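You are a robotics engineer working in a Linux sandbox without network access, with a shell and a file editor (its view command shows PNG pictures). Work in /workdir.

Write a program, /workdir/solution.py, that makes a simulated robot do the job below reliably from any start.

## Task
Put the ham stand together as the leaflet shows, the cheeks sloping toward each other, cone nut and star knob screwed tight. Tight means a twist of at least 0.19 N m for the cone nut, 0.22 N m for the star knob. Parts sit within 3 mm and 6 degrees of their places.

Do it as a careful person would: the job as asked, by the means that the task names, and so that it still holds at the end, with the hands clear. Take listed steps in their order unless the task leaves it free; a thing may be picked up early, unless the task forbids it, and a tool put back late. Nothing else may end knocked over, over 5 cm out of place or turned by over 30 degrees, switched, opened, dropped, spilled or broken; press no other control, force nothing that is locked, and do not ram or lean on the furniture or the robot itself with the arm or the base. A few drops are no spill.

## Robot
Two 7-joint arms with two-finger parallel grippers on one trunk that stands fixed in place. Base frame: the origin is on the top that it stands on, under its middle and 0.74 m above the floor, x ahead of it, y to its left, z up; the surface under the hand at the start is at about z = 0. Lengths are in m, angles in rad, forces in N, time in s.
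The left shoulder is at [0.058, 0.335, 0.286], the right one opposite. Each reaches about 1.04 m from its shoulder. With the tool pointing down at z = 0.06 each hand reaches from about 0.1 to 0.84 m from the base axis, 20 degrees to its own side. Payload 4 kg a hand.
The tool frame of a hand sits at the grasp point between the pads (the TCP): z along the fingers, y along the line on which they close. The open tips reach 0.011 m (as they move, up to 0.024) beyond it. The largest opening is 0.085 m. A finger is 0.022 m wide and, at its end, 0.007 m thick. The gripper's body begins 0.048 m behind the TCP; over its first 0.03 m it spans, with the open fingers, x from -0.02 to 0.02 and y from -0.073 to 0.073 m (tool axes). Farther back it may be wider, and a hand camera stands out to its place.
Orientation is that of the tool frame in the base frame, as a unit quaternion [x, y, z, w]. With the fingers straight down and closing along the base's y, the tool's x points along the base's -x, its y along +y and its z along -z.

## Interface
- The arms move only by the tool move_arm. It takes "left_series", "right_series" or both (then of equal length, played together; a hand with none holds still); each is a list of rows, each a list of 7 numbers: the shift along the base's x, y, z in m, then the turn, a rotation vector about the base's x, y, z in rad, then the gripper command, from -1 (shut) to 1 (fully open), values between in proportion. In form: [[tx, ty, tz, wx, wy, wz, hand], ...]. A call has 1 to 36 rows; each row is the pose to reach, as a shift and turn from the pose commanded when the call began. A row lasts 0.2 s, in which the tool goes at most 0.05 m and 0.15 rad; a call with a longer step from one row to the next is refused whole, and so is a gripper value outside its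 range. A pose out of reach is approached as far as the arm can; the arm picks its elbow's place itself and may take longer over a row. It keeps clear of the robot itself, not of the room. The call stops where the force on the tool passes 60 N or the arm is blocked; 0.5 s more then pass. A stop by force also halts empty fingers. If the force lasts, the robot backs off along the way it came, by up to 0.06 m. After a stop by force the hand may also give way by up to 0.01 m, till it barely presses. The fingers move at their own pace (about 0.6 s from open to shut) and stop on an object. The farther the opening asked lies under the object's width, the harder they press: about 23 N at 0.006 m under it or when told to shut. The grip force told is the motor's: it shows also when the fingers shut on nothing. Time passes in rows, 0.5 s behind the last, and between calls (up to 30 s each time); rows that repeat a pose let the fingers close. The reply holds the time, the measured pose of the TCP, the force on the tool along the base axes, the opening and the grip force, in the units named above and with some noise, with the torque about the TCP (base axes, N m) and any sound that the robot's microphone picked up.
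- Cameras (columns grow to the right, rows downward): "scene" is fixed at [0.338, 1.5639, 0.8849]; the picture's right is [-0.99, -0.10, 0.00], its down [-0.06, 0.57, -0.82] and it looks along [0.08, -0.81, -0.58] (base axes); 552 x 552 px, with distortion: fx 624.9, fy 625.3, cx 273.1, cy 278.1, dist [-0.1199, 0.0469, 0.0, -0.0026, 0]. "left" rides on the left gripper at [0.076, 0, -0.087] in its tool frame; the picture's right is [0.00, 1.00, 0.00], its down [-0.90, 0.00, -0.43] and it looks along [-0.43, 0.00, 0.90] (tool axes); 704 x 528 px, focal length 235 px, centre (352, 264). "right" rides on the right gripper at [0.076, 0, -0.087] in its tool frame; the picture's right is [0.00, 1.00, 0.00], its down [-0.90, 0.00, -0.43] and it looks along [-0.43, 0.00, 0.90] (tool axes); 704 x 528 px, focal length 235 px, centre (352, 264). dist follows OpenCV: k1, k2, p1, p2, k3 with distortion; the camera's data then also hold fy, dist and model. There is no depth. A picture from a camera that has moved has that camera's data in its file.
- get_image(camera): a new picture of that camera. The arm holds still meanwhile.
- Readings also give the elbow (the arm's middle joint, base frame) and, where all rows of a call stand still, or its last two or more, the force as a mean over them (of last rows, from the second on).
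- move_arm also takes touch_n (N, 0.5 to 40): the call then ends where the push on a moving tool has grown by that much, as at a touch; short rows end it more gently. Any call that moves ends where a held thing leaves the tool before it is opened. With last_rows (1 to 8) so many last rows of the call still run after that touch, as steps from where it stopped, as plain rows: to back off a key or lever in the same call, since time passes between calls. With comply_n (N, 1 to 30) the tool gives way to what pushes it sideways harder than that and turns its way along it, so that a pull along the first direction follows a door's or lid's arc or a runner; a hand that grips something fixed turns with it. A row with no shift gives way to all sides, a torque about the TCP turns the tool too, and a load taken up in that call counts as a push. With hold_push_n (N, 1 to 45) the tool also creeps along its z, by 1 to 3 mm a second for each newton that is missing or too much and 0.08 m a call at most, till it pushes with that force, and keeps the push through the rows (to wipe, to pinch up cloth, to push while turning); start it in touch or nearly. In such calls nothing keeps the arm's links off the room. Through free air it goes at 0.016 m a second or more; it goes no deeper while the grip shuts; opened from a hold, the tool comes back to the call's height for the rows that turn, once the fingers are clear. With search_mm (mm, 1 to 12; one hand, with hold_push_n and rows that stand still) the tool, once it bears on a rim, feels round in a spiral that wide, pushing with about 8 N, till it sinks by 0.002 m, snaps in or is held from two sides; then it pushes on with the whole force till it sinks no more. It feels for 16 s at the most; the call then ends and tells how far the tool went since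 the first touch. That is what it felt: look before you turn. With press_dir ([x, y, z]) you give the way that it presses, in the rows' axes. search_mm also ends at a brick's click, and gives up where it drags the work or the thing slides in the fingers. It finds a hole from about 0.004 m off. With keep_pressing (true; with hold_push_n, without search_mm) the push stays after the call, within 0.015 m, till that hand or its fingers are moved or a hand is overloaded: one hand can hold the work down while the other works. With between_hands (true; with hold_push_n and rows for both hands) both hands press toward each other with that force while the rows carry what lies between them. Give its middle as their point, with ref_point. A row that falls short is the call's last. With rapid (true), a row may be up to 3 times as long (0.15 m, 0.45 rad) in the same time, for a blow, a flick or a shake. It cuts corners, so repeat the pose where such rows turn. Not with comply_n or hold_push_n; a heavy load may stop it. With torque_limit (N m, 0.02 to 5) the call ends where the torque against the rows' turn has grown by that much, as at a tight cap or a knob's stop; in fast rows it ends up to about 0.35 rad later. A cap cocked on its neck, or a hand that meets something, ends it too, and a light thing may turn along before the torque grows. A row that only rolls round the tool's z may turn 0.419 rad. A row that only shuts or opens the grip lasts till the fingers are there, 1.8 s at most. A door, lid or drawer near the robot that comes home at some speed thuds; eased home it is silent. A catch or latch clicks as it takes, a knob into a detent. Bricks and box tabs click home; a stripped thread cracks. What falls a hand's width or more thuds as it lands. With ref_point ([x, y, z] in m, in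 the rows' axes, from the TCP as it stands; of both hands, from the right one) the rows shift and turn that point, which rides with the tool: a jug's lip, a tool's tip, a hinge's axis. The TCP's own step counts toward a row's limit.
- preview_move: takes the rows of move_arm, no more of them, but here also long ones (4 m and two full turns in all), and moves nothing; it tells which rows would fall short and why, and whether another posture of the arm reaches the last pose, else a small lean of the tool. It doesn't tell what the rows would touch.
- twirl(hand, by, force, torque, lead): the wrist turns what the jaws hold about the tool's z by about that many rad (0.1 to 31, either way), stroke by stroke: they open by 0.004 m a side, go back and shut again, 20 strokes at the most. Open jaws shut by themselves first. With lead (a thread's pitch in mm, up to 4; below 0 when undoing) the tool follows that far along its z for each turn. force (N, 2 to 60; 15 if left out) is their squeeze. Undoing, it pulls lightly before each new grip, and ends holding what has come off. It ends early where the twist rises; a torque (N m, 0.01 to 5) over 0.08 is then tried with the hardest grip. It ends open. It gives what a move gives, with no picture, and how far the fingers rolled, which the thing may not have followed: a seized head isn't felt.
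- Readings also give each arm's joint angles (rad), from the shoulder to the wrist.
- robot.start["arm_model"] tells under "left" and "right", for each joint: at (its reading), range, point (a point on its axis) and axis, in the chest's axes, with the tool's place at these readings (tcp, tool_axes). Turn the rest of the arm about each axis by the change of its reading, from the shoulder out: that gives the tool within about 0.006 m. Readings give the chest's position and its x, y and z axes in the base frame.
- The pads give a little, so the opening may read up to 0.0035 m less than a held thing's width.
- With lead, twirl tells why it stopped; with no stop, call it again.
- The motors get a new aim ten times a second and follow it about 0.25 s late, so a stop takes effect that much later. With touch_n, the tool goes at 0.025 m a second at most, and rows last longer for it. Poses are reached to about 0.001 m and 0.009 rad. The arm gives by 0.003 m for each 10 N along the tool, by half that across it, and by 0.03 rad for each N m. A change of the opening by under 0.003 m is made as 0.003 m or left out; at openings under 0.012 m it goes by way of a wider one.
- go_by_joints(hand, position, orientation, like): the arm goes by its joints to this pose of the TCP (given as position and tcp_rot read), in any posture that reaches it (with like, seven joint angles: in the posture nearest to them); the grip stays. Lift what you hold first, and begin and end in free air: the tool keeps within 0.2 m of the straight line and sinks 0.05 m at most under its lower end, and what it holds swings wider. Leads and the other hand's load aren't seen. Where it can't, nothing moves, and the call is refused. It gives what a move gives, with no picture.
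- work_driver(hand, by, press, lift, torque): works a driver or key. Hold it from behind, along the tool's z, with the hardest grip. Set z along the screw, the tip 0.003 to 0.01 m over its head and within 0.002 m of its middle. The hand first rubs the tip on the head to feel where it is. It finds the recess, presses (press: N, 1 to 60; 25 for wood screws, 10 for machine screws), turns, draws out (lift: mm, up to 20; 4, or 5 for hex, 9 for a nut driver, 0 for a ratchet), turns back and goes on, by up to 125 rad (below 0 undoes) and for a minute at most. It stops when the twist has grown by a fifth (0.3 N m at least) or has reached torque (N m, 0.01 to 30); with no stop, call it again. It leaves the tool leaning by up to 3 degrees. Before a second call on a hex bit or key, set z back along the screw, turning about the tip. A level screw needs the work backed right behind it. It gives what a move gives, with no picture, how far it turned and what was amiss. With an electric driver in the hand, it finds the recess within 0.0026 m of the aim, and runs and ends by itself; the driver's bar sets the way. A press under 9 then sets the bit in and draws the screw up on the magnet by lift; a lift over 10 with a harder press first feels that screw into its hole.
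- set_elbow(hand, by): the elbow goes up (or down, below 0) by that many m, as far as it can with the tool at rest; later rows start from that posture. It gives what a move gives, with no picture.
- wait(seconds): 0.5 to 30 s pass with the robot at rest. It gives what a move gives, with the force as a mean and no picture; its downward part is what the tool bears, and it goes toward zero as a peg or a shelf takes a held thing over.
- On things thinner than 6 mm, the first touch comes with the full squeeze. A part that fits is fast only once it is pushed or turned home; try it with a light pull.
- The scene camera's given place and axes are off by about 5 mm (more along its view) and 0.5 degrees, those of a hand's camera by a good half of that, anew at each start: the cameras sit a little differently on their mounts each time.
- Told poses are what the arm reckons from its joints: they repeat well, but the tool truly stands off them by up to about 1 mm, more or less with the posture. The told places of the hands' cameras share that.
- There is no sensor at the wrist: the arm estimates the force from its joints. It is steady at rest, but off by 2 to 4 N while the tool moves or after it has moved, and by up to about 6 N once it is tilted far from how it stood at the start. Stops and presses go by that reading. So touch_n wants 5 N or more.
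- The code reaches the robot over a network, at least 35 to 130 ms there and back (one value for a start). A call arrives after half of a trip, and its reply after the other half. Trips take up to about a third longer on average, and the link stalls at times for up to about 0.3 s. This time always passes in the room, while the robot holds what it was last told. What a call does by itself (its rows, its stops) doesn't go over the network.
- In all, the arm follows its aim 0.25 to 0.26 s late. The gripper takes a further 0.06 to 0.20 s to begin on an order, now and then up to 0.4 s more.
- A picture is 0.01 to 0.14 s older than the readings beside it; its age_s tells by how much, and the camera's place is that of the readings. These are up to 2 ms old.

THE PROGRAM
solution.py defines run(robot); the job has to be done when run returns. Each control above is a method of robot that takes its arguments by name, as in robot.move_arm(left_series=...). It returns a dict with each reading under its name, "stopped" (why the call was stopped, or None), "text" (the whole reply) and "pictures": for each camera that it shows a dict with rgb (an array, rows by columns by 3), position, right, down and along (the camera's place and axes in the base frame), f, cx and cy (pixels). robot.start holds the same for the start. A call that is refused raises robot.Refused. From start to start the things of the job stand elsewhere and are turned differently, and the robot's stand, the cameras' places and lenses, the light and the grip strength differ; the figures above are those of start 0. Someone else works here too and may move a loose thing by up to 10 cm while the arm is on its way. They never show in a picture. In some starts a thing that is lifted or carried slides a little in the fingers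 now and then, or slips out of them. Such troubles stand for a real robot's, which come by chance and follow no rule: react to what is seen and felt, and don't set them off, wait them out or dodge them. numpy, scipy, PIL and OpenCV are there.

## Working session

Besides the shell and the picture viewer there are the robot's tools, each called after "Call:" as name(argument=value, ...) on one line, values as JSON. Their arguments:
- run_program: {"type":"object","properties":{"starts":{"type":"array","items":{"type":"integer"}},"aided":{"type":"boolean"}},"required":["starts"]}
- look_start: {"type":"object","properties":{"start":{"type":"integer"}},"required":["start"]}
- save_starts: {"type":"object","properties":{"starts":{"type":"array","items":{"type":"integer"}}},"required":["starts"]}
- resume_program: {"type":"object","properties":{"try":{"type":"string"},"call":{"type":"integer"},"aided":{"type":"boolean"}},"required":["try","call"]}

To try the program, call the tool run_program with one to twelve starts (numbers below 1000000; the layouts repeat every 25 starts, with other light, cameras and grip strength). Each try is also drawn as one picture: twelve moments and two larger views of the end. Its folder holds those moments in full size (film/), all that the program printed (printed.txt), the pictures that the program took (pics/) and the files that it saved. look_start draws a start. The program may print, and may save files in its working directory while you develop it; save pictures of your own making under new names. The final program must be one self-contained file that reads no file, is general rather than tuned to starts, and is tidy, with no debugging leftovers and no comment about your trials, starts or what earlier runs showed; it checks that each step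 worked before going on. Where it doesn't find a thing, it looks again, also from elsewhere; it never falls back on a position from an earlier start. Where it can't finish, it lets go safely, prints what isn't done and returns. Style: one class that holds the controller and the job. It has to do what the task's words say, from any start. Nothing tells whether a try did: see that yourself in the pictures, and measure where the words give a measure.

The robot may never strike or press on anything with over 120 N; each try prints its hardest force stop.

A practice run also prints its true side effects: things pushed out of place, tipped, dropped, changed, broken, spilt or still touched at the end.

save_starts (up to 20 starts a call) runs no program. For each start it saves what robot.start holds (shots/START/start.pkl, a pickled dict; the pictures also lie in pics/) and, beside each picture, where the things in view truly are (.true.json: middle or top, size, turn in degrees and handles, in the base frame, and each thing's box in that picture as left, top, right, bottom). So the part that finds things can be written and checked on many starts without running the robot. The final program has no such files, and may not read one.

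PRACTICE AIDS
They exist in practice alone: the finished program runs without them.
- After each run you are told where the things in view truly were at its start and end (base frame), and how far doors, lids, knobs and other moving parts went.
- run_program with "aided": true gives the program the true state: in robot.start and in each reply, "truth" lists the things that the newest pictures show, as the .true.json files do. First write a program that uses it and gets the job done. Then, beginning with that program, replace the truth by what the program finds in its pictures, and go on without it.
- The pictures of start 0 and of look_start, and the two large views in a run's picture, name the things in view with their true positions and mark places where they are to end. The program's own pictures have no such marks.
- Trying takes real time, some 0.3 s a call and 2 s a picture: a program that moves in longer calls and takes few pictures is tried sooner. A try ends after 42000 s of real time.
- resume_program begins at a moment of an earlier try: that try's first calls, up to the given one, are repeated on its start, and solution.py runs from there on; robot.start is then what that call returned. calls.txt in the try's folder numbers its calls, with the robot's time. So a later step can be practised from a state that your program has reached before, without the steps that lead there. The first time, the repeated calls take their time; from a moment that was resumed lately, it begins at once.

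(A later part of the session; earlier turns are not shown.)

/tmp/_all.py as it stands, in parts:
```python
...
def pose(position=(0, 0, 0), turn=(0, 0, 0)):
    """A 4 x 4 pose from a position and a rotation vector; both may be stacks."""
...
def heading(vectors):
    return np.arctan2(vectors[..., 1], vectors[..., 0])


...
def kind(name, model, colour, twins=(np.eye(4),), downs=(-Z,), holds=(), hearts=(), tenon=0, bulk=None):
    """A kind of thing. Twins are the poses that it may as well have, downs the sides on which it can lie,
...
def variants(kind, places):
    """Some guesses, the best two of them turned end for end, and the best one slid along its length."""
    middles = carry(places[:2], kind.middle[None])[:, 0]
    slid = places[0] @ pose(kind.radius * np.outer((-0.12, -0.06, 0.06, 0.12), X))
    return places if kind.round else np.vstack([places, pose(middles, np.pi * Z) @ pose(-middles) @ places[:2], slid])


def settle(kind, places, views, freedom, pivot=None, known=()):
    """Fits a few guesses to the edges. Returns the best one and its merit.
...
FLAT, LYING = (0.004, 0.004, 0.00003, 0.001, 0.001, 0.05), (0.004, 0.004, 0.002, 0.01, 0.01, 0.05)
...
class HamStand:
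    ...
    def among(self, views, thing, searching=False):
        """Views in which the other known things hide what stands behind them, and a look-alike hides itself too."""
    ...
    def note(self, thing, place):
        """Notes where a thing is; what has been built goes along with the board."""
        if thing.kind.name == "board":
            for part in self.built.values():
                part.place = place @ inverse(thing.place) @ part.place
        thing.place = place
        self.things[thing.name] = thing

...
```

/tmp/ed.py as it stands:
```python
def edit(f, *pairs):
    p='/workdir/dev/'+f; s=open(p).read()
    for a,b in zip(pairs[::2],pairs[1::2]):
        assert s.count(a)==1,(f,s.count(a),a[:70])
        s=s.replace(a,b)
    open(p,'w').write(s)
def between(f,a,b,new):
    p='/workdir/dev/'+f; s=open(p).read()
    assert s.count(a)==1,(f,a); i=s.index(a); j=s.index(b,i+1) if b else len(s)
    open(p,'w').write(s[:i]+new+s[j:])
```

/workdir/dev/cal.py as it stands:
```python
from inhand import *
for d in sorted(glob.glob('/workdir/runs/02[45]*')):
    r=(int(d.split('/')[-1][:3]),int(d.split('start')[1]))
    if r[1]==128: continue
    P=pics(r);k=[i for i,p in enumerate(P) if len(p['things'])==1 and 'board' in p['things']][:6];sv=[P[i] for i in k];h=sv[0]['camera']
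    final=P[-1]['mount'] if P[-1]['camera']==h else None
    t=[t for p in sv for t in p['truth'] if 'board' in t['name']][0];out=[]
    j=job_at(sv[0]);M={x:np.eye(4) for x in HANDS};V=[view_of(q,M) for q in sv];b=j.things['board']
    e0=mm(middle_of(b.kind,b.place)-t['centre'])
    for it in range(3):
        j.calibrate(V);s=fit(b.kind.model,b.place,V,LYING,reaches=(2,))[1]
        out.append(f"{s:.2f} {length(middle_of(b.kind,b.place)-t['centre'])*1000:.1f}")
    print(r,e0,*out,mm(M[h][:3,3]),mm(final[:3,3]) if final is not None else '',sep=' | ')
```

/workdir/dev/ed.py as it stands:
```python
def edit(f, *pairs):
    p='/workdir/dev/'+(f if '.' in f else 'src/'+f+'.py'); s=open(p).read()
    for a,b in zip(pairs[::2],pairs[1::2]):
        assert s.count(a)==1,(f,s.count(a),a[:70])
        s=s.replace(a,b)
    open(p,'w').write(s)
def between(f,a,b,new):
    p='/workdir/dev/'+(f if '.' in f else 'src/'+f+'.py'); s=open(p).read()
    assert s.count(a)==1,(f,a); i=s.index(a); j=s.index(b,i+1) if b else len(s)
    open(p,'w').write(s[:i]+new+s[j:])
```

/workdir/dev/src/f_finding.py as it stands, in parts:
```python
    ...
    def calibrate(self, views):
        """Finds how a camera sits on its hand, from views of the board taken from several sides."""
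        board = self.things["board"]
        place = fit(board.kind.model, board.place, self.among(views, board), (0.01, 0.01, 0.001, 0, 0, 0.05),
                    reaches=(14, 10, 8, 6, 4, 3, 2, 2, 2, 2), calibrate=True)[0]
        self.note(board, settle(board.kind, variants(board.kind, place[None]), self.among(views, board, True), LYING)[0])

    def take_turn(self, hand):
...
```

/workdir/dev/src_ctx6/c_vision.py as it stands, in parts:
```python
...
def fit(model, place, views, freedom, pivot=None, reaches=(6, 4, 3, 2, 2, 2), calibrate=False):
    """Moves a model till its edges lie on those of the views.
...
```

```bash
cd /workdir/dev; cat src/e_control.py src/g_planning.py
```

```text
# ---------------------------------------------------------------- the controller and the job

STAND_OFF, HOVER, RELEASE, CATCH, REGRIP_COST = 0.08, 0.008, 0.009, 0.0007, 4.0
DOUBTFUL, LIKELY, PLAIN, SURE = 0.3, 0.42, 0.55, 0.7
FLAT, LYING = (0.004, 0.004, 0.00003, 0.001, 0.001, 0.05), (0.004, 0.004, 0.002, 0.01, 0.01, 0.05)
LOOSE = (0.004, 0.004, 0.004, 0.05, 0.05, 0.05)
NUDGED, UPSET = (0.006, 0.006, 0.006, 0.03, 0.03, 0.1), (0.008, 0.008, 0.01, 0.25, 0.25, 0.2)
GRIPPED, SLIDING = (0.003, 0.001, 0.003, 0.02, 0.05, 0.02), (0.01, 0.0005, 0.01, 0.02, 0.3, 0.02)


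class HamStand:
    """Finds the parts of the ham stand and puts them together as the leaflet shows."""

    def __init__(self, robot):
        self.robot, self.state = robot, robot.start
        chest = np.array(robot.start["chest position"])
        self.shoulders = {hand: chest + np.array(robot.start["arm_model"][hand]["point"][0]) * (1, 1, 0)
                          for hand in HANDS}
        self.jaws = {hand: FULL_OPENING for hand in HANDS}
        self.loads = {hand: None for hand in HANDS}
        self.mounts = {camera: np.eye(4) for camera in HANDS + ("scene",)}
        self.calibrated, self.working, self.threads = set(), None, {}
        self.things, self.built, self.tried_grips = {}, {}, []
        self.unseen = [obstacle(np.eye(4), hulls([box(3000, 3000, (0, 270))]))]
        self.chance = np.random.default_rng(0)

    # ------------------------------------------------------------ readings and plain moves

    @staticmethod
    def require(condition, trouble):
        if not condition:
            raise RuntimeError(trouble)

    def order(self, control, **arguments):
        self.state = {**self.state, **getattr(self.robot, control)(**arguments)}
        return self.state["stopped"]

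    def tool(self, hand):
        return pose(self.state[hand + "_position"], Rotation.from_quat(self.state[hand + "_tcp_rot"]).as_rotvec())

    def opening(self, hand):
        return self.state[hand + "_gripper_width"]

    def force(self, hand):
        return np.array(self.state[hand + "_wrist_force"])

    def rows(self, hand, moves, **options):
        """One call of move_arm; moves are shifts and turns from where the hand stands."""
        command = 2 * self.jaws[hand] / FULL_OPENING - 1
        series = [[*map(float, move), float(command)] for move in moves]
        stopped = self.order("move_arm", **{hand + "_series": series}, **options)
        load = self.loads[hand]
        if load:
            load.thing.place = self.tool(hand) @ load.place
            if self.opening(hand) < 0.0012 or "left the tool" in (stopped or ""):
                self.loads[hand] = None
                load.thing.place[2, 3] -= lowest(load.thing.kind, load.thing.place)
                raise RuntimeError(f"the {load.thing.name} slipped out of the fingers")
        return stopped

    def play(self, hand, tools, rest=0, **options):
        """Runs the tool through poses, and lets it rest at the last one for some rows."""
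        tools = np.vstack([tools, *[tools[-1:]] * rest])
        for leg in np.array_split(tools, len(tools) // 36 + 1):
            start = self.tool(hand)
            if stopped := self.rows(hand, np.hstack([leg[:, :3, 3] - start[:3, 3], turn_between(start, leg)]), **options):
                return stopped
        return None

    def glide(self, hand, goal, step=0.015, rest=0, **options):
        """Moves the tool straight to a pose nearby."""
        start = self.tool(hand)
        return self.play(hand, paced([start, *straight(start, goal)], step), rest, **options)

    def nudge(self, hand, shift, step=0.005, rest=0, **options):
        """Shifts the pose that was last commanded, which under load is not quite the one that is read."""
        count = min(int(length(shift) / step) + 1, 30)
        moves = [np.append(shift * row / count, (0, 0, 0)) for row in range(1, count + 1)]
        return self.rows(hand, moves + moves[-1:] * rest, **options)

    def set_jaws(self, hand, opening):
        self.jaws[hand] = float(np.clip(opening, 0, FULL_OPENING))
        self.rows(hand, np.zeros((2, 6)))

    # ------------------------------------------------------------ moving through the room

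    def arm_solids(self, hand):
        shoulder, tool = self.shoulders[hand], self.tool(hand)
        joints = [shoulder * (1, 1, 0), shoulder, np.array(self.state[hand + "_elbow"]),
                  *carry(tool, np.outer((-WRIST_TO_TCP, -0.05), Z))]
        limbs = [np.vstack([ball(size) + end / MM for end in ends])
                 for size, ends in zip((60, 65, 60, 100), zip(joints, joints[1:]))]
        return hulls(limbs + [carry(tool, box(50, 150, (-60, 25)) * MM) / MM])

    def obstacles(self, hand, without=()):
        """What an arm has to keep clear of: the mast, the other arm unless that will make way, and the known things."""
        other, carried = HANDS[hand == "left"], [load.thing.name for load in self.loads.values() if load]
        arm = (pose(self.shoulders[other] * (1, 1, 0)), COLUMN) if other == self.working else (np.eye(4), self.arm_solids(other))
        return [obstacle(np.eye(4), MAST), obstacle(*arm)] + [
            obstacle(thing.place, thing.kind.bulk) for thing in self.things.values()
            if thing.name not in (*without, *carried)]

    def room(self, hand, tools, balls, obstacles):
        """For each tool pose, the least gap that the hand and its arm keep, and the slack of the arm's joints."""
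        shoulder = self.shoulders[hand]
        arm = posture(shoulder, tools)
        hand_gaps = clearance(carry(tools, balls[:, :3]), balls[:, 3],
                              obstacles + self.unseen + [obstacle(pose(shoulder * (1, 1, 0)), COLUMN)])
        return np.minimum(hand_gaps, clearance(*limb_balls(shoulder, arm.elbow, arm.wrist), obstacles)), arm.slack

    def body(self, hand):
        """The hand and what it carries, as balls in the tool's frame."""
        load = self.loads[hand]
        balls = hand_balls(self.opening(hand))
        if load:
            points = carry(load.place, load.thing.kind.outline)
            balls = np.vstack([balls, np.column_stack([points, np.zeros(len(points))])])
        return balls

    def route(self, hand, goal):
        """The cheapest clear path to a tool pose: high with an empty hand, low with a load that might fall."""
        shoulder, start = self.shoulders[hand], self.tool(hand)
        first, last = to_polar(shoulder, start), to_polar(shoulder, goal)
        balls, obstacles = self.body(hand), self.obstacles(hand)
        end_gaps, end_slack = self.room(hand, np.array([start, goal]), balls, obstacles)
        best, least, patience = None, np.inf, 400
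        for count, stations in enumerate(detours(first, last, self.chance)):
            if count > patience:
                break
            polar = polar_path(stations)
            tools, along = from_polar(shoulder, polar), np.append(0, np.cumsum(polar_span(np.diff(polar, axis=0))))
            to_ends = np.array([along, along[-1] - along])
            needed = (end_slack[:, None].clip(None, 0) - 0.02 + 3 * to_ends).min(axis=0).clip(None, 0)
            if along[-1] > least or (posture(shoulder, tools).slack < needed).any():
                continue
            gaps = self.room(hand, tools, balls, obstacles)[0]
            wanted = (end_gaps[:, None] - 0.003 + 0.15 * to_ends).min(axis=0).clip(None, 0.02)
            if (gaps < wanted.clip(None, 0.005)).any():
                continue
            lack = (wanted - gaps).max().clip(0)
            low = (carry(tools, balls[:, :3])[..., 2] - balls[:, 3]).min(axis=1)
            fall = (low.max() - max(0.08, low[0], low[-1])).clip(0) if self.loads[hand] else 0
            sideways = length(np.diff(tools[:, :2, 3], axis=0))
            height_cost = 6 * (low - 0.06).clip(0) if self.loads[hand] else 25 * (0.22 - low).clip(0)
            cost = along[-1] + 200 * lack + 10 * fall + sideways @ (height_cost + 100 * (0.05 - gaps))[1:]
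            if cost < least:
                best, least = tools, cost
                patience = 200 if fall > 0.03 else 60 if lack else 12
        return best

    def raise_elbow(self, hand):
        """Brings the elbow back up, where the paths were planned for it."""
        if length(posture(self.shoulders[hand], self.tool(hand)).elbow - self.state[hand + "_elbow"]) > 0.05:
            self.order("set_elbow", hand=hand, by=0.3)

    def unwind(self, hand):
        """Brings an arm whose joints have wound up back into its plain posture, high above the work."""
        angles, shoulder = self.state[hand + "_joint angles"], self.shoulders[hand]
        if max(abs(angles[2]), abs(angles[4]) - 0.8) > 1.6:
            self.glide(hand, pose(max(0.42 - self.tool(hand)[2, 3], 0) * Z) @ self.tool(hand), 0.03)
            bearing = heading(self.tool(hand)[:3, 3] - shoulder)
            tool = from_polar(shoulder, np.array([[bearing, 0.42, 0.45, 0, 0, 0]]))[0]
            self.order("go_by_joints", hand=hand, position=tool[:3, 3].tolist(),
                       orientation=Rotation.from_matrix(tool[:3, :3]).as_quat().tolist(),
                       like=[float(bearing if hand == "right" else -bearing), 0.3, 0, 1.3, 0, 1.5, 0])

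    def travel(self, hand, goal):
        """Takes the hand through free air to a pose and lets it settle there. Tells whether it arrived."""
        for _ in range(4):
            self.raise_elbow(hand)
            self.unwind(hand)
            path = self.route(hand, goal)
            if path is None:
                return False
            path = paced(path, 0.03 if self.loads[hand] else 0.04)
            for leg in np.array_split(path, len(path) // 16 + 1):
                if self.play(hand, leg) or apart(self.tool(hand), leg[-1]) > 0.006:
                    break
                self.raise_elbow(hand)
            if apart(self.tool(hand), goal) < 0.006:
                self.play(hand, goal[None], rest=1)
                return True
        return False

    def wake(self, hand):
        """Lifts a hand from where it starts, and rolls its wrist away from the end of its range."""
        tool = self.tool(hand)
        self.glide(hand, pose(max(0.36 - tool[2, 3], 0) * Z) @ tool, 0.03)
        roll = self.state[hand + "_joint angles"][6] * (1 if hand == "left" else -1)
        self.glide(hand, self.tool(hand) @ spin(np.clip(roll, -1.5, 1.5) - roll), 0.04)

    def park(self, hand):
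        """Puts an idle hand out of the way, high up at its own side."""
        shoulder, side = self.shoulders[hand], 1 if hand == "left" else -1
        return any(self.travel(hand, from_polar(shoulder, np.array([[side * bearing, 0.42, 0.42, 0, 0, 0]]))[0])
                   for bearing in (1.3, 0.9, 0.5))

    # ------------------------------------------------------------ choosing grips

    def strain(self, hand, thing, tools, openings):
        """What it costs to have the hand open round a thing at these poses; infinite where it can't be."""
        costs, obstacles = np.full(tools.shape[:-2], np.inf), self.obstacles(hand, [thing.name])
        within = (tools[..., 2, 3] - 0.1 * tools[..., 2, 2] > 0.05) & (posture(self.shoulders[hand], tools).slack > 0)
        for opening in np.unique(openings):
            able = within & np.equal(openings, opening)
            both = np.stack([tools[able], tools[able] @ pose(-STAND_OFF * Z)])
            gaps, slack = self.room(hand, both, hand_balls(opening), obstacles)
            strain = 2 * (1 - slack).clip(0) ** 2 + 150 * (0.008 - gaps).clip(0) + 0.5 * (hand != self.working)
            costs[able] = np.where((gaps > 0.0003) & (slack > 0), strain, np.inf).max(axis=0)
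        for tried in self.tried_grips:
            near = length(tools[..., :3, 3] - tried[:3, 3]) < 0.02
            costs[near] += 1.5 * (dot(tools[near][:, :3, 1:3], tried[:3, 1:3]).sum(axis=1) > 1.98)
        return costs

    def grip_costs(self, hand, thing, grips, places, putting=False):
        """For each place, look-alike turn and grip of a thing, the cost of taking it there or of putting it there."""
        tools = np.array([grip.held if putting else grip.tool for grip in grips])
        tools = pose(0.004 * putting * Z) @ places[..., None, None, :, :] @ thing.kind.twins[:, None] @ tools
        costs = self.strain(hand, thing, tools, [grip.width + RELEASE if putting else grip.opening for grip in grips])
        # A camera that hangs under the hand faces the thing squarely, and can't see it tip in the fingers.
        return costs + 8 * putting * (-tools[..., 2, 0]).clip(0)

    def seat(self, step):
        """Where a step's part belongs. The seat stands upright, whatever play its parent has."""
        seat = self.things[step.parent].place @ step.seat
        return righted(seat, seat[:3, 2], carry(seat, step.mouth[None])[0])

    def seat_costs(self, hand, thing, grips, step):
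        """For each look-alike turn and grip of a thing, the cost of seating it."""
        seats = np.array([pose(height * Z) @ self.seat(step) for height in (-0.002, step.travel + HOVER)])
        return self.grip_costs(hand, thing, grips, seats, True).max(axis=0) + [grip.cost for grip in grips]

    def free_spots(self, thing):
        """Places on the table with room round them, between the parts, where a thing can be set down."""
        others = [other for other in self.things.values() if other is not thing]
        corners = np.array([other.place[:2, 3] for other in self.things.values()] + [(0.3, 0)])
        spots = np.reshape(np.meshgrid(np.arange(0.2, 0.75, 0.03), np.arange(-0.7, 0.7, 0.03), 0.02), (3, -1)).T
        edges = ConvexHull(corners).equations
        spots = spots[(spots[:, :2] @ edges[:, :2].T + edges[:, 2]).max(axis=1) < 0]
        gaps = np.min([clearance(spots[:, None] + Z, 0, [obstacle(pose(Z) @ other.place, other.kind.bulk)], 0.12)
                       for other in others], axis=0)
        reach = np.min([np.abs(length(spots - shoulder * (1, 1, 0)) - 0.48) for shoulder in self.shoulders.values()], axis=0)
        merit, chosen = gaps - 0.2 * reach, []
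        while len(chosen) < 6 and np.isfinite(merit).any():
            chosen.append(spots[merit.argmax()] * (1, 1, 0))
            merit[length(spots - spots[merit.argmax()]) < 0.08] = -np.inf
        return np.array(chosen)

    def stops(self, thing, step):
        """Poses in which a thing can lie on free spots, the cost of getting it from each one to its seat,
        and for each hand and grip the cost of going by way of the best stop."""
        kind, turns = thing.kind, spin(np.arange(12) * np.pi / 6)
        stops = np.array([pose(spot) @ turn @ rest for spot in self.free_spots(thing) for rest in kind.rests
                          for turn in turns[:1 if kind.round and abs(rest[2, 2]) > 0.99 else 12]])
        corners = carry(stops, kind.outline[::len(kind.outline) // 60 + 1]) + 0.02 * Z
        stops = stops[clearance(corners, 0, self.obstacles(self.working, [thing.name])) > 0.01]
        puts, takes = (np.array([self.grip_costs(hand, thing, kind.grips, stops, putting).min(axis=1) for hand in HANDS])
                       for putting in (True, False))
        onward = seats = np.array([self.seat_costs(hand, thing, kind.grips, step).min(axis=0) for hand in HANDS])
        for _ in range(3):
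            rest = REGRIP_COST + (takes + onward[:, None]).min(axis=(0, 2))
            by_stop = (puts + rest[:, None]).min(axis=1, initial=np.inf) + [0.3 * grip.cost for grip in kind.grips]
            onward = np.minimum(seats, by_stop)
        return stops, rest, by_stop

    def rough_grips(self, thing):
        """Grips with the jaws level, for a thing that leans or is hard to reach. They only serve to move it."""
        lean, bearing, roll = np.reshape(np.meshgrid(np.arange(6) * 0.25, np.arange(12) * np.pi / 6,
                                                     np.arange(24) * np.pi / 12), (3, -1))
        axes = spin(bearing) @ spin(lean, Y) @ spin(roll - bearing) @ spin(np.pi, X)
        axes = axes[np.abs(axes[:, 2, 1]) < 0.3]
        found = []
        for heart, back in itertools.product(carry(thing.place, thing.kind.hearts), (0.012, 0.018)):
            tools = inverse(thing.place) @ pose(heart) @ axes
            local = carry(inverse(tools), thing.kind.outline)
            between = (np.abs(local[..., 0]) < 0.016) & (local[..., 2] < 0.03 - back)
            low, high = (np.where(between, side * local[..., 1], 0).max(axis=1) for side in (-1, 1))
            palm = (np.abs(local[..., 0]) < 0.06) & (np.abs(local[..., 1]) < 0.05) & (local[..., 2] < -0.035 - back)
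            for index in np.flatnonzero((low + high < 0.076) & (low + high > 0.008) & ~palm.any(axis=1)):
                tool, width = tools[index] @ pose((0, (high - low)[index] / 2, -back)), (low + high)[index].round(3)
                found.append(Record(tool=tool, held=tool, width=width, opening=min(width.round(2) + 0.014, FULL_OPENING),
                                    cost=3 * REGRIP_COST + 60 * width + 100 * back))
        return found

    def plan(self, thing, step):
        """The best hand and grip for a thing: to take it straight to its seat, or else to a stop on the table."""
        grips = thing.kind.grips
        picks = np.array([self.grip_costs(hand, thing, grips, thing.place) for hand in HANDS])
        onward = np.array([self.seat_costs(hand, thing, grips, step).min(axis=0) for hand in HANDS])
        direct = np.isfinite(onward)
        if (picks + onward[:, None]).min() > REGRIP_COST:
            by_stop = self.stops(thing, step)[2]
            direct, onward = onward < by_stop, np.minimum(onward, by_stop)
        costs = picks + onward[:, None]
        if not np.isfinite(costs.min()) and (rough := self.rough_grips(thing)):
            grips, direct = rough, np.zeros((2, len(rough)), bool)
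            tools = thing.place @ np.array([grip.tool for grip in grips])
            costs = np.array([[self.strain(hand, thing, tools, [grip.opening for grip in grips])] for hand in HANDS])
            costs += [grip.cost for grip in grips]
        hand, twin, grip = np.unravel_index(costs.argmin(), costs.shape)
        return Record(cost=costs.min(), hand=HANDS[hand], twin=thing.kind.twins[twin], grip=grips[grip],
                      direct=direct[hand, grip])

    def plan_turning(self, thing, step):
        """The best hand and pose for turning a screwed part: upright if that can be, with room for a whole stroke."""
        grip, height, options = thing.kind.grips[0], max((thing.place - self.seat(step))[2, 3], 0), []
        upright = self.seat(step) @ folds(24) @ grip.tool
        pads = pose(carry(upright[0], (fingertip(grip.width) - 0.006) * Z[None])[0])
        for hand, lean in itertools.product(HANDS, np.radians([0, 2, 4, 5, 6, 7, 8, 9, 10, 12])):
            across = np.cross(unit((pads[:3, 3] - self.shoulders[hand]) * (1, 1, 0)), Z)
            tools = pads @ spin(lean, across) @ inverse(pads) @ upright
            costs = ndimage.maximum_filter1d(self.strain(hand, thing, tools, grip.opening), 11, mode="wrap") + 30 * lean
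            options.append(Record(cost=costs.min(), hand=hand, grip=grip, height=height,
                                  tool=pose(height * Z) @ tools[costs.argmin()]))
        return min(options, key=lambda option: option.cost)
```

```bash
cd /workdir/dev; cat src/b_parts.py; cat aid.py; cat inhand.py | head -60
```

```text
# ---------------------------------------------------------------- the things (sizes in mm)

def fingertip(opening):
    """How far the fingertips reach beyond the TCP: they swing forward as the jaws close."""
    return 0.011 + 0.057 * (np.sqrt(1 - (opening / 0.114 - 0.103) ** 2) - 0.766)


def grips(point, closing, width, angles, depths, cost=0.0, ahead=-Z, play=18):
    """Grips in a part's frame: the tips pass a point by a depth, coming in at angles about the closing line."""
    found = []
    for angle, depth, side in itertools.product(angles, depths, (1, -1)):
        along = Rotation.from_rotvec(np.radians(angle) * closing).apply(ahead)
        tool = pose(np.array(point) * MM + along * (depth * MM - fingertip(width * MM)))
        tool[:3, :3] = np.column_stack([np.cross(side * closing, along), side * closing, along])
        found.append(Record(tool=tool, held=tool, width=width * MM, opening=(width + play) * MM,
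                            cost=cost + abs(angle) / 60 + (depths[0] - depth) / 8))
    return found


def dish_grips():
    """Pinches on the wall of the dish. One that is steeper than the wall lets the dish swing into line as it rises."""
    def pinch(point, lean, depth, play):
        axes = spin(np.radians(lean), Y)[:3, :3]
        return grips(point, axes[:, 0], 3.5, (0,), (depth,), ahead=-axes[:, 2], play=play)

    found = []
    for point, lean, play, overlap, cost in (((40.5, 0, 7.5), 25, 11.5, 11, 0), ((40, 0, 9.3), 38, 9, 9, 0),
                                             ((39.3, 0, 10.5), 50, 7, 7, 0.6)):
        for grip, held in zip(pinch(point, lean, 0, play), pinch((44.7, 0, 15), 50, overlap, play)):
            found.append(Record(**{**vars(grip), "held": held.tool, "cost": cost}))
    return found


def resting(model, down):
    """The pose of a model that lies on the origin with one of its directions pointing down."""
    frame = pose(turn=Rotation.align_vectors([-Z], [unit(np.array(down, float))])[0].as_rotvec())
    corners = carry(frame, np.vstack(model.solids))
    low, high = corners.min(axis=0), corners.max(axis=0)
    return pose((-(low[0] + high[0]) / 2, -(low[1] + high[1]) / 2, -low[2])) @ frame


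def outline_points(model):
    """Points along a model's edges, thinned to about one in 8 mm."""
    points = np.vstack([np.linspace(*ends, int(length(ends[1] - ends[0]) / 0.012) + 2) for ends in model.ends])
    return points[np.unique((points / 0.008).round(), axis=0, return_index=True)[1]]


def kind(name, model, colour, twins=(np.eye(4),), downs=(-Z,), holds=(), hearts=(), tenon=0, bulk=None):
    """A kind of thing. Twins are the poses that it may as well have, downs the sides on which it can lie,
    hearts the points at which it can be taken whichever way it lies."""
    corners = np.vstack(model.solids)
    middle = (corners.min(axis=0) + corners.max(axis=0)) / 2
    return Record(name=name, model=model, colour=colour, middle=middle, radius=length(corners - middle).max(),
                  twins=np.array(twins), round=len(twins) > 4, smooth=len(twins) > 6, height=corners[:, 2].max(),
                  rests=np.array([resting(model, down) for down in downs]), outline=outline_points(model),
                  grips=holds, hearts=np.reshape(hearts, (-1, 3)) * MM, tenon=tenon * MM, bulk=bulk or model)


def folds(count):
    return spin(np.arange(count) * 2 * np.pi / count)


def middle_of(kind, place):
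    return carry(place, kind.middle[None])[0]


def lowest(kind, place):
    return carry(place, kind.outline)[..., 2].min(axis=-1)


def righted(place, up, point):
    """A pose turned about a point by as little as it takes to bring a direction upright."""
    return pose(point, np.cross(up, Z)) @ pose(-point) @ place


def upper_side(kind, place):
    """The direction that would point up if a thing settled on the nearest of its sides."""
    ups = (kind.rests[:, None] @ inverse(kind.twins))[..., 2, :3].reshape(-1, 3)
    return place[:3, :3] @ ups[np.argmax(ups @ place[2, :3])]


def laid_flat(kind, place):
    """The nearest pose in which a thing lies on the table, or None if it is far from any."""
    up = upper_side(kind, place)
    if up[2] < (0.985 if kind.round else 0.995) or abs(lowest(kind, place)) > 0.006:
        return None
    place = righted(place, up, middle_of(kind, place))
    return pose(-lowest(kind, place) * Z) @ place


def misfit(kind, place, seat):
    """How far a thing's middle is shifted from its seat, by what angle it is turned, and the twin that it lies as."""
    turns = turn_between(np.eye(4), inverse(seat @ kind.twins) @ place)
    best = length(turns).argmin()
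    return middle_of(kind, place) - middle_of(kind, seat), length(turns[best] * (1, 1, not kind.round)), kind.twins[best]


def hexagon(radius, z):
    angles = np.radians(np.add.outer(np.arange(6) * 60, (-4, 4))).ravel()
    return np.column_stack([radius * np.cos(angles), radius * np.sin(angles), np.full(12, z)])


def fork():
    """The two bent prongs of the hoof rest, as short straight tubes."""
    bends = np.radians([0, 22.5, 45, 67.5, 90])
    stations = [(27 * np.sin(bend), 57.5 - 27 * np.cos(bend), bend) for bend in bends] + [(27, 78, np.pi / 2)]
    cuts = [carry(pose((0, y, z), (bend - np.pi / 2, 0, 0)), ring(4, 0, 10)) for y, z, bend in stations]
    return [np.vstack(pair) * (1, side, 1) for side in (1, -1) for pair in zip(cuts, cuts[1:])]


def dish_wall():
    """The sloping wall of the dish, as twelve convex pieces."""
    cut = np.array([(29, 0, 0), (46, 0, 13.7), (43.5, 0, 16.2), (28, 0, 3)])
    cuts = carry(spin(np.arange(13) * np.pi / 6), cut)
    return [np.vstack(pair) for pair in zip(cuts, cuts[1:])]


def prism(wide, profile):
    return np.array([(x, y, z) for x in (-wide / 2, wide / 2) for y, z in profile], float)


FAN = (0, 15, -15, 30, -30, 45, -45)
WIDE_FAN = FAN + (60, -60, 90, -90, 120, -120, 135, -135)

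KINDS = {each.name: each for each in (
    kind("board", shape([box(350, 150, (4, 28)), lathe((3, 28), (3, 38.5), (2, 40), count=12, x=-105)],
                        [window(135, 0, 28, 24.5, 24.5), window(-5, 48, 28, 40.6, 12.5),
                         window(-5, -48, 28, 40.6, 12.5)]), "walnut"),
    kind("leaflet", shape([prism(420, [(-96, 0), (-92, 0), (52, 265), (55, 264)])]), "paper",
         bulk=hulls([prism(420, [(-96, 0), (97, 0), (97, 20), (56, 266), (50, 266)])])),
    kind("block", shape([box(190, 80, (0, 26))], [window(-59, 0, 26, 26, 26)]), "blue"),
    kind("holder", shape([box(150, 60, (0, 26))], [window(x, 0, 26, 42, 14) for x in (-40, 40)]), "blue", folds(2)),
    kind("dish", shape([lathe((29, 0), (46, 13.7), (43.5, 16.2), count=32)], [ring(28, 3, 32), ring(3.2, 3, 12)]),
         "steel", folds(24), holds=dish_grips(), bulk=hulls([lathe((29, 0), (29, 3), count=12)] + dish_wall())),
    kind("nut", shape([lathe((13.2, 0), (13.2, 20), count=16), lathe((11.8, 20), (2.4, 40), count=16)],
                      [ring(3.5, 0, 12)[::-1]]), "brass", folds(24), (-Z, X, (20, 0, 10.8)),
         grips((0, 0, 13), Y, 26.5, (0, 20, 35, 45, 52, 135), (6,), play=14)
         + grips((0, 0, 12), Y, 26.5, (60, 75, 90, 105, 120), (8, 5), play=14)
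         + grips((0, 0, 20), Z, 40, (0,), (6, 3), 1.5, -X, 12), [(0, 0, 11)]),
    kind("cheek", shape([prism(52, [(-16, 20), (16, 20), (16, 34), (-7, 78), (-16, 78)]), box(40, (-10, 2), (0.5, 20))]),
         "beech", downs=(-Z, -Y, (0, 44, 23), X, -X),
         holds=grips((0, -4, 45), X, 52, WIDE_FAN, (15, 7)) + grips((0, -8, 50), X, 52, (72,), (7, 3))
         + grips((0, 0, 28), Y, 32, FAN + (60, -60, 90, -90), (5, 0), 2, play=14),
         hearts=[(0, -4, 45), (0, -9, 62)], tenon=20),
    kind("post", shape([box(36, 36, (22, 172)), box(24, 24, (0, 22)), box(18, 18, (172, 189)),
                        lathe((4, 189), (4, 200), count=12)]), "beech", folds(4), (-Z, X),
         grips((0, 0, 148), Y, 36, WIDE_FAN, (12, 8)) + grips((0, 0, 110), Y, 36, (60, 75, 90, -60, -75, -90), (12,), 0.3),
         [(0, 0, 70), (0, 0, 100), (0, 0, 130), (0, 0, 155)], 22),
    kind("arm", shape([box(106, 36, (0, 18))], [window(x, 0, z, size, size)[::way] for x, size in ((35, 18.6), (-35, 12.6))
                                                for z, way in ((18, 1), (0, -1))]),
         "beech", (np.eye(4), pose(18 * MM * Z, np.pi * X)), (-Z, Y),
         grips((15, 0, 9), Y, 36, FAN, (7, 4, 1.5)) + grips((35, 0, 9), Y, 36, FAN, (7, 4, 1.5), 0.3)
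         + grips((-5, 0, 9), Z, 18, FAN, (10,), 1, Y) + grips((-5, 0, 9), Z, 18, FAN, (10,), 1, -Y), [(-25, 0, 9), (0, 0, 9), (25, 0, 9)]),
    kind("knob", shape([lathe((15, 0), (15, 14)), np.vstack([hexagon(21, 14), hexagon(21, 25), hexagon(18, 28)])],
                       [ring(4.3, 0, 12)[::-1]]), "black", folds(6), (-Z, Z, Y, (0, 14, -4)),
         grips((0, 0, 19), Y, 38, (0, 15, 30, 45, 180), (12, 8), play=19)
         + grips((0, 0, 19), X, 42, (0, 15, 30, 45, 60, 90, 120), (12, 8), 0.6, play=15)
         + grips((0, 0, 12), X, 42, (120, 135, 150), (10,), 0.6, play=15), [(0, 0, 19)]),
    kind("hoof", shape([box(18, 22, (16, 28)), box(12, 12, (0, 16))] + fork()), "steel", folds(2), (-Z, (1, 0, 0.1)),
         grips((0, 0, 22), X, 18, FAN[:3], (4, 1.5)) + grips((0, 0, 66), Y, 62, WIDE_FAN, (18, 9, 2), 2.5),
         [(0, 0, 22), (0, 0, 32)], 16),
)}

# The steps of the leaflet: a part, its kind, what it goes on, its seat there, how far above that seat it has to pass,
# how high it rests where it misses its seat, and for a screwed part its thread.
STEPS = [Record(name=name, kind=KINDS[sort], parent=parent, seat=pose(np.array(at) * MM, turn * Z), travel=travel * MM,
                rim=rim * MM, mouth=rim * MM * Z + 35 * MM * X * (sort == "arm"), thread=thread)
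         for name, sort, parent, at, turn, travel, rim, thread in (
    ("steel dish", "dish", "board", (-105, 0, 28), 0, 12, 12, None),
    ("cone nut", "nut", "board", (-105, 0, 31), 0, 9, 9, Record(pitch=1.0, tight=0.19, firm=0.29)),
    ("first cheek", "cheek", "board", (-5, -44, 8), 0, 20, 20, None),
    ("second cheek", "cheek", "board", (-5, 44, 8), np.pi, 20, 20, None),
    ("post", "post", "board", (135, 0, 6), 0, 22, 22, None),
    ("arm", "arm", "post", (-35, 0, 172), 0, 28, 17, None),
    ("star knob", "knob", "arm", (35, 0, 18), 0, 10, 10, Record(pitch=1.25, tight=0.22, firm=0.5)),
    ("hoof rest", "hoof", "arm", (-35, 0, 2), 0, 16, 16, None))]


# ================================================================ development only
import pickle, time, traceback
np.set_printoptions(precision=4, suppress=True, linewidth=200)
TRUE_KINDS = {"ham stand board": "board", "stand post": "post", "stand arm": "arm", "hoof rest": "hoof", "side cheek": "cheek",
              "steel dish": "dish", "cone nut": "nut", "star knob": "knob", "cheek holder": "holder", "parts block": "block", "leaflet": "leaflet"}


def true_place(t):
    k = TRUE_KINDS[t["name"]]
    K = KINDS[k]
    yaw = np.radians(t["yaw"] + (180 if k == "cheek" else 0))
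    if k == "nut" and t["tilt"] > 45:
        return pose((*t["centre"][:2], 0), (0, 0, yaw)) @ K.rests[1]
    if k == "leaflet":
        return pose((*t["centre"][:2], 0), (0, 0, yaw))
    p = pose(t["centre"], (0, 0, yaw)) @ pose(-K.middle)
    if abs(p[2, 3]) < .0015: p[2, 3] = 0
    return p


def brief(T):
    return f"{T[:3,3].round(4)} z{T[:3,2].round(3)} yaw {np.degrees(heading(T[:3,0])):.2f}"


def overlay(pairs, view, size=420, pad=14, whole=False):
    P = []
    for model, place in pairs:
        e = visible_edges(model, place, view, 2.0)
        P.append(project(view, carry(inverse(eye_of(view)) @ place, e.points))[0])
    px = P[0]
    if not len(px) or whole: px = np.array([[0, 0], view.rgb.shape[1::-1]])
    c = (px.min(0) + px.max(0)) / 2; s = size / ((px.max(0) - px.min(0)).max() + 2 * pad)
    M = np.array([[s, 0, size / 2 - s * c[0]], [0, s, size / 2 - s * c[1]]])
    im = cv2.warpAffine(np.ascontiguousarray(view.rgb[..., ::-1]), M, (size, size), flags=cv2.INTER_CUBIC)
    for px, col in zip(P, [(0, 255, 0), (255, 0, 255), (0, 255, 255)] * 9):
        for p in px * s + M[:, 2]: cv2.circle(im, (int(p[0] * 16), int(p[1] * 16)), 12, col, -1, cv2.LINE_AA, 4)
    return im


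SHOTS, LAST_FIT, _fit = [], [], fit


def fit(*a, **k):
    LAST_FIT.append(_fit(*a, **k)); del LAST_FIT[:-20]; return LAST_FIT[-1]


_out = open("log.txt", "w") if __name__ == "<run_path>" else None
say = print


def print(*a, **k):
    say(*a, **k, file=_out, flush=True)


def mm(v):
    return "[" + " ".join(f"{1000 * x:.1f}" for x in v) + "]"


class Dev(HamStand):
    loud = False

    def __init__(self, robot):
        super().__init__(robot)
        self.calls, self.pics, self.truth, self.troubles = 0, [], {}, []
        self.note_truth()

    def note_truth(self):
        for t in self.state.get("truth") or []:
            k = TRUE_KINDS.get(t["name"])
            if k == "cheek":
                old = [n for n in self.truth if n.startswith("cheek")]
                d = [np.linalg.norm(np.subtract(self.truth[n]["centre"], t["centre"])) for n in old]
                k = old[int(np.argmin(d))] if old and (min(d) < .02 or len(old) == 2) else "cheek" + str(len(old))
            if k: self.truth[k] = t

    def from_truth(self):
        names = dict(zip(["dish", "nut", "cheek0", "cheek1", "post", "arm", "knob", "hoof"], [s.name for s in STEPS]))
        for n, t in self.truth.items():
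            self.things[names.get(n, n)] = Record(name=names.get(n, n), kind=KINDS[TRUE_KINDS[t["name"]]], place=true_place(t))

    def terr(self, kind, place):
        corners = carry(place, np.vstack(kind.model.solids)); mid = carry(place, kind.middle[None])[0]
        T = [t for n, t in self.truth.items() if n.startswith(kind.name)]
        if not T: return f"at {mm(mid)} z{place[:3,2].round(2)}"
        t = min(T, key=lambda t: length(mid - t["centre"]))
        e = mid - t["centre"]
        tilt = np.degrees(np.arccos(np.clip(place[2, 2], -1, 1)))
        yaw = (np.degrees(heading(place[:3, 0])) - t["yaw"] + 45) % 90 - 45
        return f"err {mm(e)} tilt {tilt:.0f}/{t['tilt']} dyaw {0 if kind.round else yaw:.0f}" + (" <<<BAD" if length(e) > .008 and kind.name != "leaflet" else "")

    def shot(self, thing, place, view, text):
        im = overlay([(thing.kind.model, place)], view, 300, 25); cv2.putText(im, f"{len(SHOTS)} {thing.kind.name} {text}", (3, 14), 0, .5, (0, 255, 255), 1)
        SHOTS.append(cv2.imencode(".jpg", im)[1]); return f"#{len(SHOTS) - 1}"

    def seek(self, thing, views, centre, radius, tumbled=False):
        t = time.time(); place, merit = super().seek(thing, views, centre, radius, tumbled)
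        print(f"    seek {thing.name} v{len(views)} r{radius:.2f}{' tumbled' * tumbled} merit {merit:.2f}", self.terr(thing.kind, place), self.shot(thing, place, views[-1], f"{merit:.2f}"), f"{time.time()-t:.1f}s")
        return place, merit

    def regain(self, thing, views, spread, freedom, pivot, earlier=()):
        t = time.time(); place, merit = super().regain(thing, views, spread, freedom, pivot, earlier)
        d = inverse(pivot)[:3, :3] @ (carry(place, thing.kind.middle[None]) - carry(thing.place, thing.kind.middle[None]))[0]
        print(f"    {'inhand' if freedom is GRIPPED else 'regain'} {thing.name} merit {merit:.2f} moved {mm(d)} {np.degrees(length(turn_between(place, thing.place))):.1f}deg",
              self.terr(thing.kind, place), self.shot(thing, place, views[-1], f"{merit:.2f}"), f"{time.time()-t:.1f}s")
        return place, merit

    def track(self, thing, views):
        old = thing.place; LAST_FIT.clear(); ok = super().track(thing, views); place, support = next((f for f in LAST_FIT if f[0] is thing.place), max(LAST_FIT, key=lambda f: f[1]))
        print(f"    track {thing.name} {support:.2f}/{len(LAST_FIT)} moved {mm((place - old)[:3, 3])} {np.degrees(turn_between(old, place)).round(1)}", self.terr(thing.kind, place), self.shot(thing, place, views[-1], f"{support:.2f}"))
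        return ok

    def calibrate(self, views):
        super().calibrate(views); m = views[0].mount
        print("    calibrate", len(views), mm(m[:3, 3]), np.degrees(turn_between(np.eye(4), m)).round(2), self.terr(KINDS["board"], self.things["board"].place))

    def plan(self, thing, step):
        t = time.time(); p = super().plan(thing, step)
        tool = thing.place @ p.twin @ p.grip.tool
        print(f"   plan {step.name} {p.hand} cost {p.cost:.2f} direct {p.direct} grip {mm(p.grip.tool[:3,3])} z{p.grip.tool[:3,2].round(2)} w{p.grip.width} lean {np.degrees(np.arccos(-tool[2,2].clip(-1,1))):.0f} {time.time()-t:.1f}s")
        return p

    def inspect(self, thing, step):
        r = super().inspect(thing, step); shift, turn, _ = misfit(thing.kind, thing.place, self.seat(step))
        print(f"   inspect {step.name} {r[0]} {r[1]} {mm(shift)} {np.degrees(turn):.1f}deg"); return r

    def lower(self, hand, depth):
        r = super().lower(hand, depth); load = self.loads[hand]
        if getattr(self, "aim", None) is not None: print(f"    lower {r} {mm((load.thing.place - self.aim)[:3, 3])} F{self.force(hand)}")
        return r

    def feel_in(self, hand, step, seat):
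        self.aim = seat
        try: super().feel_in(hand, step, seat)
        finally: self.aim = None

    def recover(self, step):
        self.troubles.append(f"{step.kind.name}:{self.calls}"); print("!! TROUBLE", self.calls, traceback.format_exc().strip().split("\n")[-1]); super().recover(step)

    def advance(self, step):
        if step.name != getattr(self, "last_step", None): print("=====", step.name, "call", self.calls, "t", self.state["clock"])
        self.last_step = step.name; self.save(f"s{self.calls}"); super().advance(step)

    def locate(self, thing):
        print("   locate", thing.name, self.calls); return super().locate(thing)

    def set_down(self, hand, step):
        print("   set_down", self.calls); return super().set_down(hand, step)

    def review(self, *a):
        print("   review", self.calls); super().review(*a)

    def order(self, control, **a):
        self.calls += 1
        r = super().order(control, **a)
        self.note_truth()
        hand = a.get("hand") or ("left" if "left_series" in a else "right")
        if control == "get_image":
            self.pics.append(dict({k: v for k, v in self.state["pictures"][a["camera"]].items() if k != "rgb"}, camera=a["camera"], truth=self.state.get("truth"), call=self.calls,
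                                  state={k: v for k, v in self.state.items() if k.startswith(("left_", "right_"))}, things={n: t.place.copy() for n, t in self.things.items()},
                                  mount=self.mounts[a["camera"]].copy()))
        elif (r and "as much as was asked" not in r) or self.loud or ("reach" in self.state["text"] and control != "set_elbow") or control not in ("move_arm", "set_elbow"):
            extra = " | ".join(l for l in self.state["text"].split("\n") if not l.startswith(("left_", "right_", "chest", "clock", "left joints", "right joints")))
            print(f"  [{self.calls}] {control}", {k: v for k, v in a.items() if "series" not in k}, mm(self.state[hand + "_position"]), "F", self.state[hand + "_wrist_force"],
                  "T", self.state[hand + "_wrist_torque"], "w", self.opening(hand), self.state[hand + "_grasp_force"], extra)
        elif "sound" in self.state["text"]:
            print(f"  [{self.calls}] SOUND", [l for l in self.state["text"].split("\n") if "sound" in l])
        return r

    def travel(self, hand, goal):
        ok = super().travel(hand, goal)
        if not ok: print(f"  [{self.calls}] travel FAILED", hand, brief(goal), self.state[hand + "_joint angles"], f"slack {posture(self.shoulders[hand], goal).slack:.2f}")
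        return ok

    def save(self, name="state"):
        things = {n: (t.kind.name, t.place) for n, t in self.things.items()}
        pickle.dump(dict(things=things, built=list(self.built), mounts=self.mounts, jaws=self.jaws, working=self.working, calibrated=self.calibrated, threads=self.threads, calls=self.calls), open(f"{name}.pkl", "wb"))

    def restore(self, path):
        d = pickle.load(open(path, "rb"))
        self.things = {n: Record(name=n, kind=KINDS[k], place=p) for n, (k, p) in d.pop("things").items()}
        self.built = {n: self.things[n] for n in d.pop("built")}; self.unseen = []
        vars(self).update(d)

    def dump(self):
        pickle.dump(self.pics, open("pics.pkl", "wb")); pickle.dump(SHOTS, open("fits.pkl", "wb"))
        say("built", len(self.built), "calls", self.calls, "troubles", *self.troubles)


def run(robot):
    j = Dev(robot)
    try: j.work()
    except Exception: print(traceback.format_exc()); say(traceback.format_exc()[-400:])
    finally: j.dump()
from lib import *
NAMES={s.name:s.kind for s in STEPS}; NAMES.update({n:KINDS[n] for n in ("board","block","holder","leaflet")})
class R: 
    start=pickle.load(open('/workdir/shots/0/start.pkl','rb'))
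def job_at(p):
    j=HamStand(R); j.things={n:Record(name=n,kind=NAMES[n],place=q.copy()) for n,q in p['things'].items()}; return j
def cases(runs,kinds=None):
    for r in runs:
        for p in pics(r):
            h=p['camera']
            if h=='scene' or p['state'][h+'_grasp_force']<8 or p['state'][h+'_gripper_width']<.002: continue
            T=tool_of(p)
            n=min((n for n in p['things'] if NAMES[n].grips),key=lambda n:length(middle_of(NAMES[n],p['things'][n])-T[:3,3]))
            k=NAMES[n]
            if kinds and k.name not in kinds: continue
            tr=[t for t in p['truth'] if TRUE_KINDS.get(t['name'])==k.name and length(np.array(t['centre'])-middle_of(k,p['things'][n]))<.03]
            if tr: yield r,p,n,tr[0]
def tilt(P): return np.degrees(np.arccos(P[2,2].clip(-1,1)))
if __name__=='__main__':
    ims=[]
    for r,p,n,t in cases([(20,100),(20,104),(20,113),(20,121)],sys.argv[1].split(',')):
        j=job_at(p);th=j.things[n];v=view_of(p)
        place,merit=j.regain(th,[v],SLIDING,GRIPPED,tool_of(p))
        print(len(ims),r,p['call'],n,f"m{merit:.2f} prior {tilt(th.place):.1f} fit {tilt(place):.1f} true {t['tilt']}",mm(middle_of(th.kind,place)-t['centre']),'<<<' if abs(tilt(place)-t['tilt'])>2 else '')
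        im=overlay([(th.kind.model,place)],v,300,25);cv2.putText(im,str(len(ims)),(3,14),0,.5,(0,255,255),1);ims.append(im)
    pickle.dump(ims,open('/tmp/ims.pkl','wb'))
```

```bash
cd /workdir/dev; python3 - <<'E'
from ed import *
edit('f_finding','''        place = fit(board.kind.model, board.place, self.among(views, board), (0.01, 0.01, 0.001, 0, 0, 0.05),
                    reaches=(14, 10, 8, 6, 4, 3, 2, 2, 2, 2), calibrate=True)[0]
        self.note(board, settle(board.kind, variants(board.kind, place[None]), self.among(views, board, True), LYING)[0])
''','''        for _ in range(3):
            level = pose(board.place[:3, 3] * (1, 1, 0), heading(board.place[:3, 0]) * Z)
            place = fit(board.kind.model, level, self.among(views, board), (0.01, 0.01, 0.001, 0, 0, 0.05),
                        reaches=(14, 10, 8, 6, 4, 3, 2, 2, 2, 2), calibrate=True)[0]
            self.note(board, settle(board.kind, variants(board.kind, place[None]), self.among(views, board, True), LYING)[0])
''')
E
sed -i 's/for it in range(3):/for it in range(2):/' cal.py; time python3 cal.py; cat src/c_vision.py | sed -n 95,156p
```

```text
(24, 107) | [4.1 -2.2 -6.6] | 0.87 1.7 | 0.87 1.7 | [1.6 -0.0 1.6] | [0.9 1.3 2.4]
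(24, 111) | [2.4 -1.7 -1.2] | 0.85 1.1 | 0.85 1.1 | [-0.0 -0.2 0.7] | [-0.2 -0.3 1.4]
(24, 115) | [2.0 1.9 0.1] | 0.83 2.4 | 0.83 2.4 | [-2.3 2.4 -5.0] | [-2.2 1.7 -3.6]
(24, 122) | [2.3 0.4 -1.8] | 0.89 2.0 | 0.89 2.0 | [0.6 0.2 -1.8] | [0.9 0.1 -2.6]
(24, 124) | [0.5 3.6 -2.0] | 0.90 1.7 | 0.90 1.7 | [1.4 -1.2 1.7] | [1.4 -1.3 1.4]
(24, 125) | [1.5 -0.7 5.5] | 0.87 1.6 | 0.87 1.6 | [-1.1 -2.3 2.8] | [-1.9 -1.5 2.7]
(24, 129) | [2.4 -0.6 0.4] | 0.89 2.1 | 0.89 2.1 | [3.2 -2.9 3.0] | [1.3 -2.1 3.1]
(24, 146) | [1.5 -1.9 -1.0] | 0.88 2.4 | 0.88 2.4 | [1.0 -0.1 -6.6] | [0.6 -0.5 -6.9]
(25, 126) | [6.9 0.0 -4.5] | 0.83 2.8 | 0.83 2.8 | [0.7 2.2 -0.9] | [0.9 1.8 0.9]
(25, 127) | [6.5 6.4 -0.9] | 0.55 5.1 | 0.55 5.0 | [-14.6 -7.9 -4.1] | 
(25, 131) | [2.0 0.4 1.2] | 0.87 1.4 | 0.87 1.4 | [-2.2 -1.4 1.5] | [-2.0 -1.4 2.1]
(25, 133) | [-1.1 1.2 3.6] | 0.91 1.5 | 0.91 1.5 | [-0.3 1.7 0.3] | [-0.6 1.3 -0.2]
(25, 134) | [-2.9 2.5 -6.7] | 0.89 1.9 | 0.89 1.9 | [3.2 -1.3 -3.5] | [3.7 -1.2 -3.3]
(25, 135) | [-1.4 -2.3 1.2] | 0.91 2.2 | 0.91 2.2 | [0.5 -0.1 -3.8] | [0.3 0.0 -2.8]
(25, 136) | [2.3 5.4 -1.5] | 0.89 1.0 | 0.89 1.1 | [-2.1 2.6 5.5] | [-1.7 2.2 5.6]
(25, 139) | [0.9 -1.9 -2.9] | 0.90 1.5 | 0.90 1.5 | [-2.2 3.5 -5.0] | [-1.0 3.5 -4.6]
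(25, 145) | [-2.6 1.0 0.8] | 0.85 1.9 | 0.85 1.9 | [-1.1 1.4 -3.5] | [-1.9 1.9 -2.8]
(25, 171) | [3.6 -3.1 2.4] | 0.88 1.0 | 0.88 1.0 | [-0.6 -1.9 -1.4] | [-0.2 -1.0 -1.0]


def edge_terms(model, place, view, reach):
    """Gaps between a model's edges and the picture's, and their rates for a twist of the camera."""
    edges = visible_edges(model, place, view)
    if len(edges.points) < 5:
        return None
    frame = inverse(eye_of(view)) @ place
    local = carry(frame, edges.points)
    pixels = project(view, local)[0]
    normals = unit(project(view, carry(frame, edges.points + 1e-4 * edges.along))[0] - pixels)[:, ::-1] * (1, -1)
    edges.gap, edges.clear = nearest_edges(view, pixels, normals, reach)
    depth = local[:, 2:]
    pull = view.focal / depth * np.column_stack([normals, -dot(normals, local[:, :2] / depth)])
    edges.rates = np.hstack([pull, np.cross(local, pull)])
    edges.pixels, edges.across = pixels, normals
    return edges


def twist_map(frame):
    """Takes a twist (shift, turn) about a frame's origin and axes into the frame's parent."""
    axes, origin = frame[:3, :3], frame[:3, 3]
    return np.block([[axes, np.cross(origin, axes.T).T], [np.zeros((3, 3)), axes]])


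def fit(model, place, views, freedom, pivot=None, reaches=(6, 4, 3, 2, 2, 2), calibrate=False):
    """Moves a model till its edges lie on those of the views.

    freedom gives the doubt of the first guess, as three shifts and three turns about pivot.
    With calibrate, the mount that the views share is corrected too.
    Returns the place and the share of its edges that the pictures confirm.
    """
    pivot = pose(place[:3, 3]) if pivot is None else pivot
    doubt = np.concatenate([freedom, MOUNT_DOUBT if calibrate else []])
    moved, support = np.zeros(len(doubt)), 0.0
    for reach in reaches:
        rates, gaps, weights, clear = [], [], [], []
        for view in views:
            terms = edge_terms(model, place, view, reach)
            if terms is not None:
                own = terms.rates @ twist_map(inverse(eye_of(view)) @ pivot)
                rates.append(np.hstack([own, -terms.rates]) if calibrate else own)
                gaps.append(terms.gap)
                weights.append(terms.weight)
                clear.append(terms.clear)
        if not rates:
            return place, 0.0
        rates, (gaps, weights, clear) = np.vstack(rates) * doubt, map(np.concatenate, (gaps, weights, clear))
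        step = np.zeros(len(doubt))
        for scale in (reach, 0.5 * reach, 0.3 * reach, 0.3 * reach):
            trust = weights * clear / (1 + ((gaps - rates @ step) / scale) ** 2) ** 2
            step = np.linalg.solve(rates.T * trust @ rates + np.eye(len(doubt)), rates.T @ (trust * gaps) - moved)
        moved += step
        support = np.average(clear * np.exp(-0.5 * (gaps - rates @ step) ** 2), weights=weights)
        step = step * doubt
        place = pivot @ pose(step[:3], step[3:6]) @ inverse(pivot) @ place
        if calibrate:
            views[0].mount[:] = views[0].mount @ pose(step[6:9], step[9:])
    return place, support


MOUNT_DOUBT = (0.004, 0.004, 0.004, 0.008, 0.008, 0.008)
real	1m7.868s
user	1m7.597s
sys	0m0.276s
```

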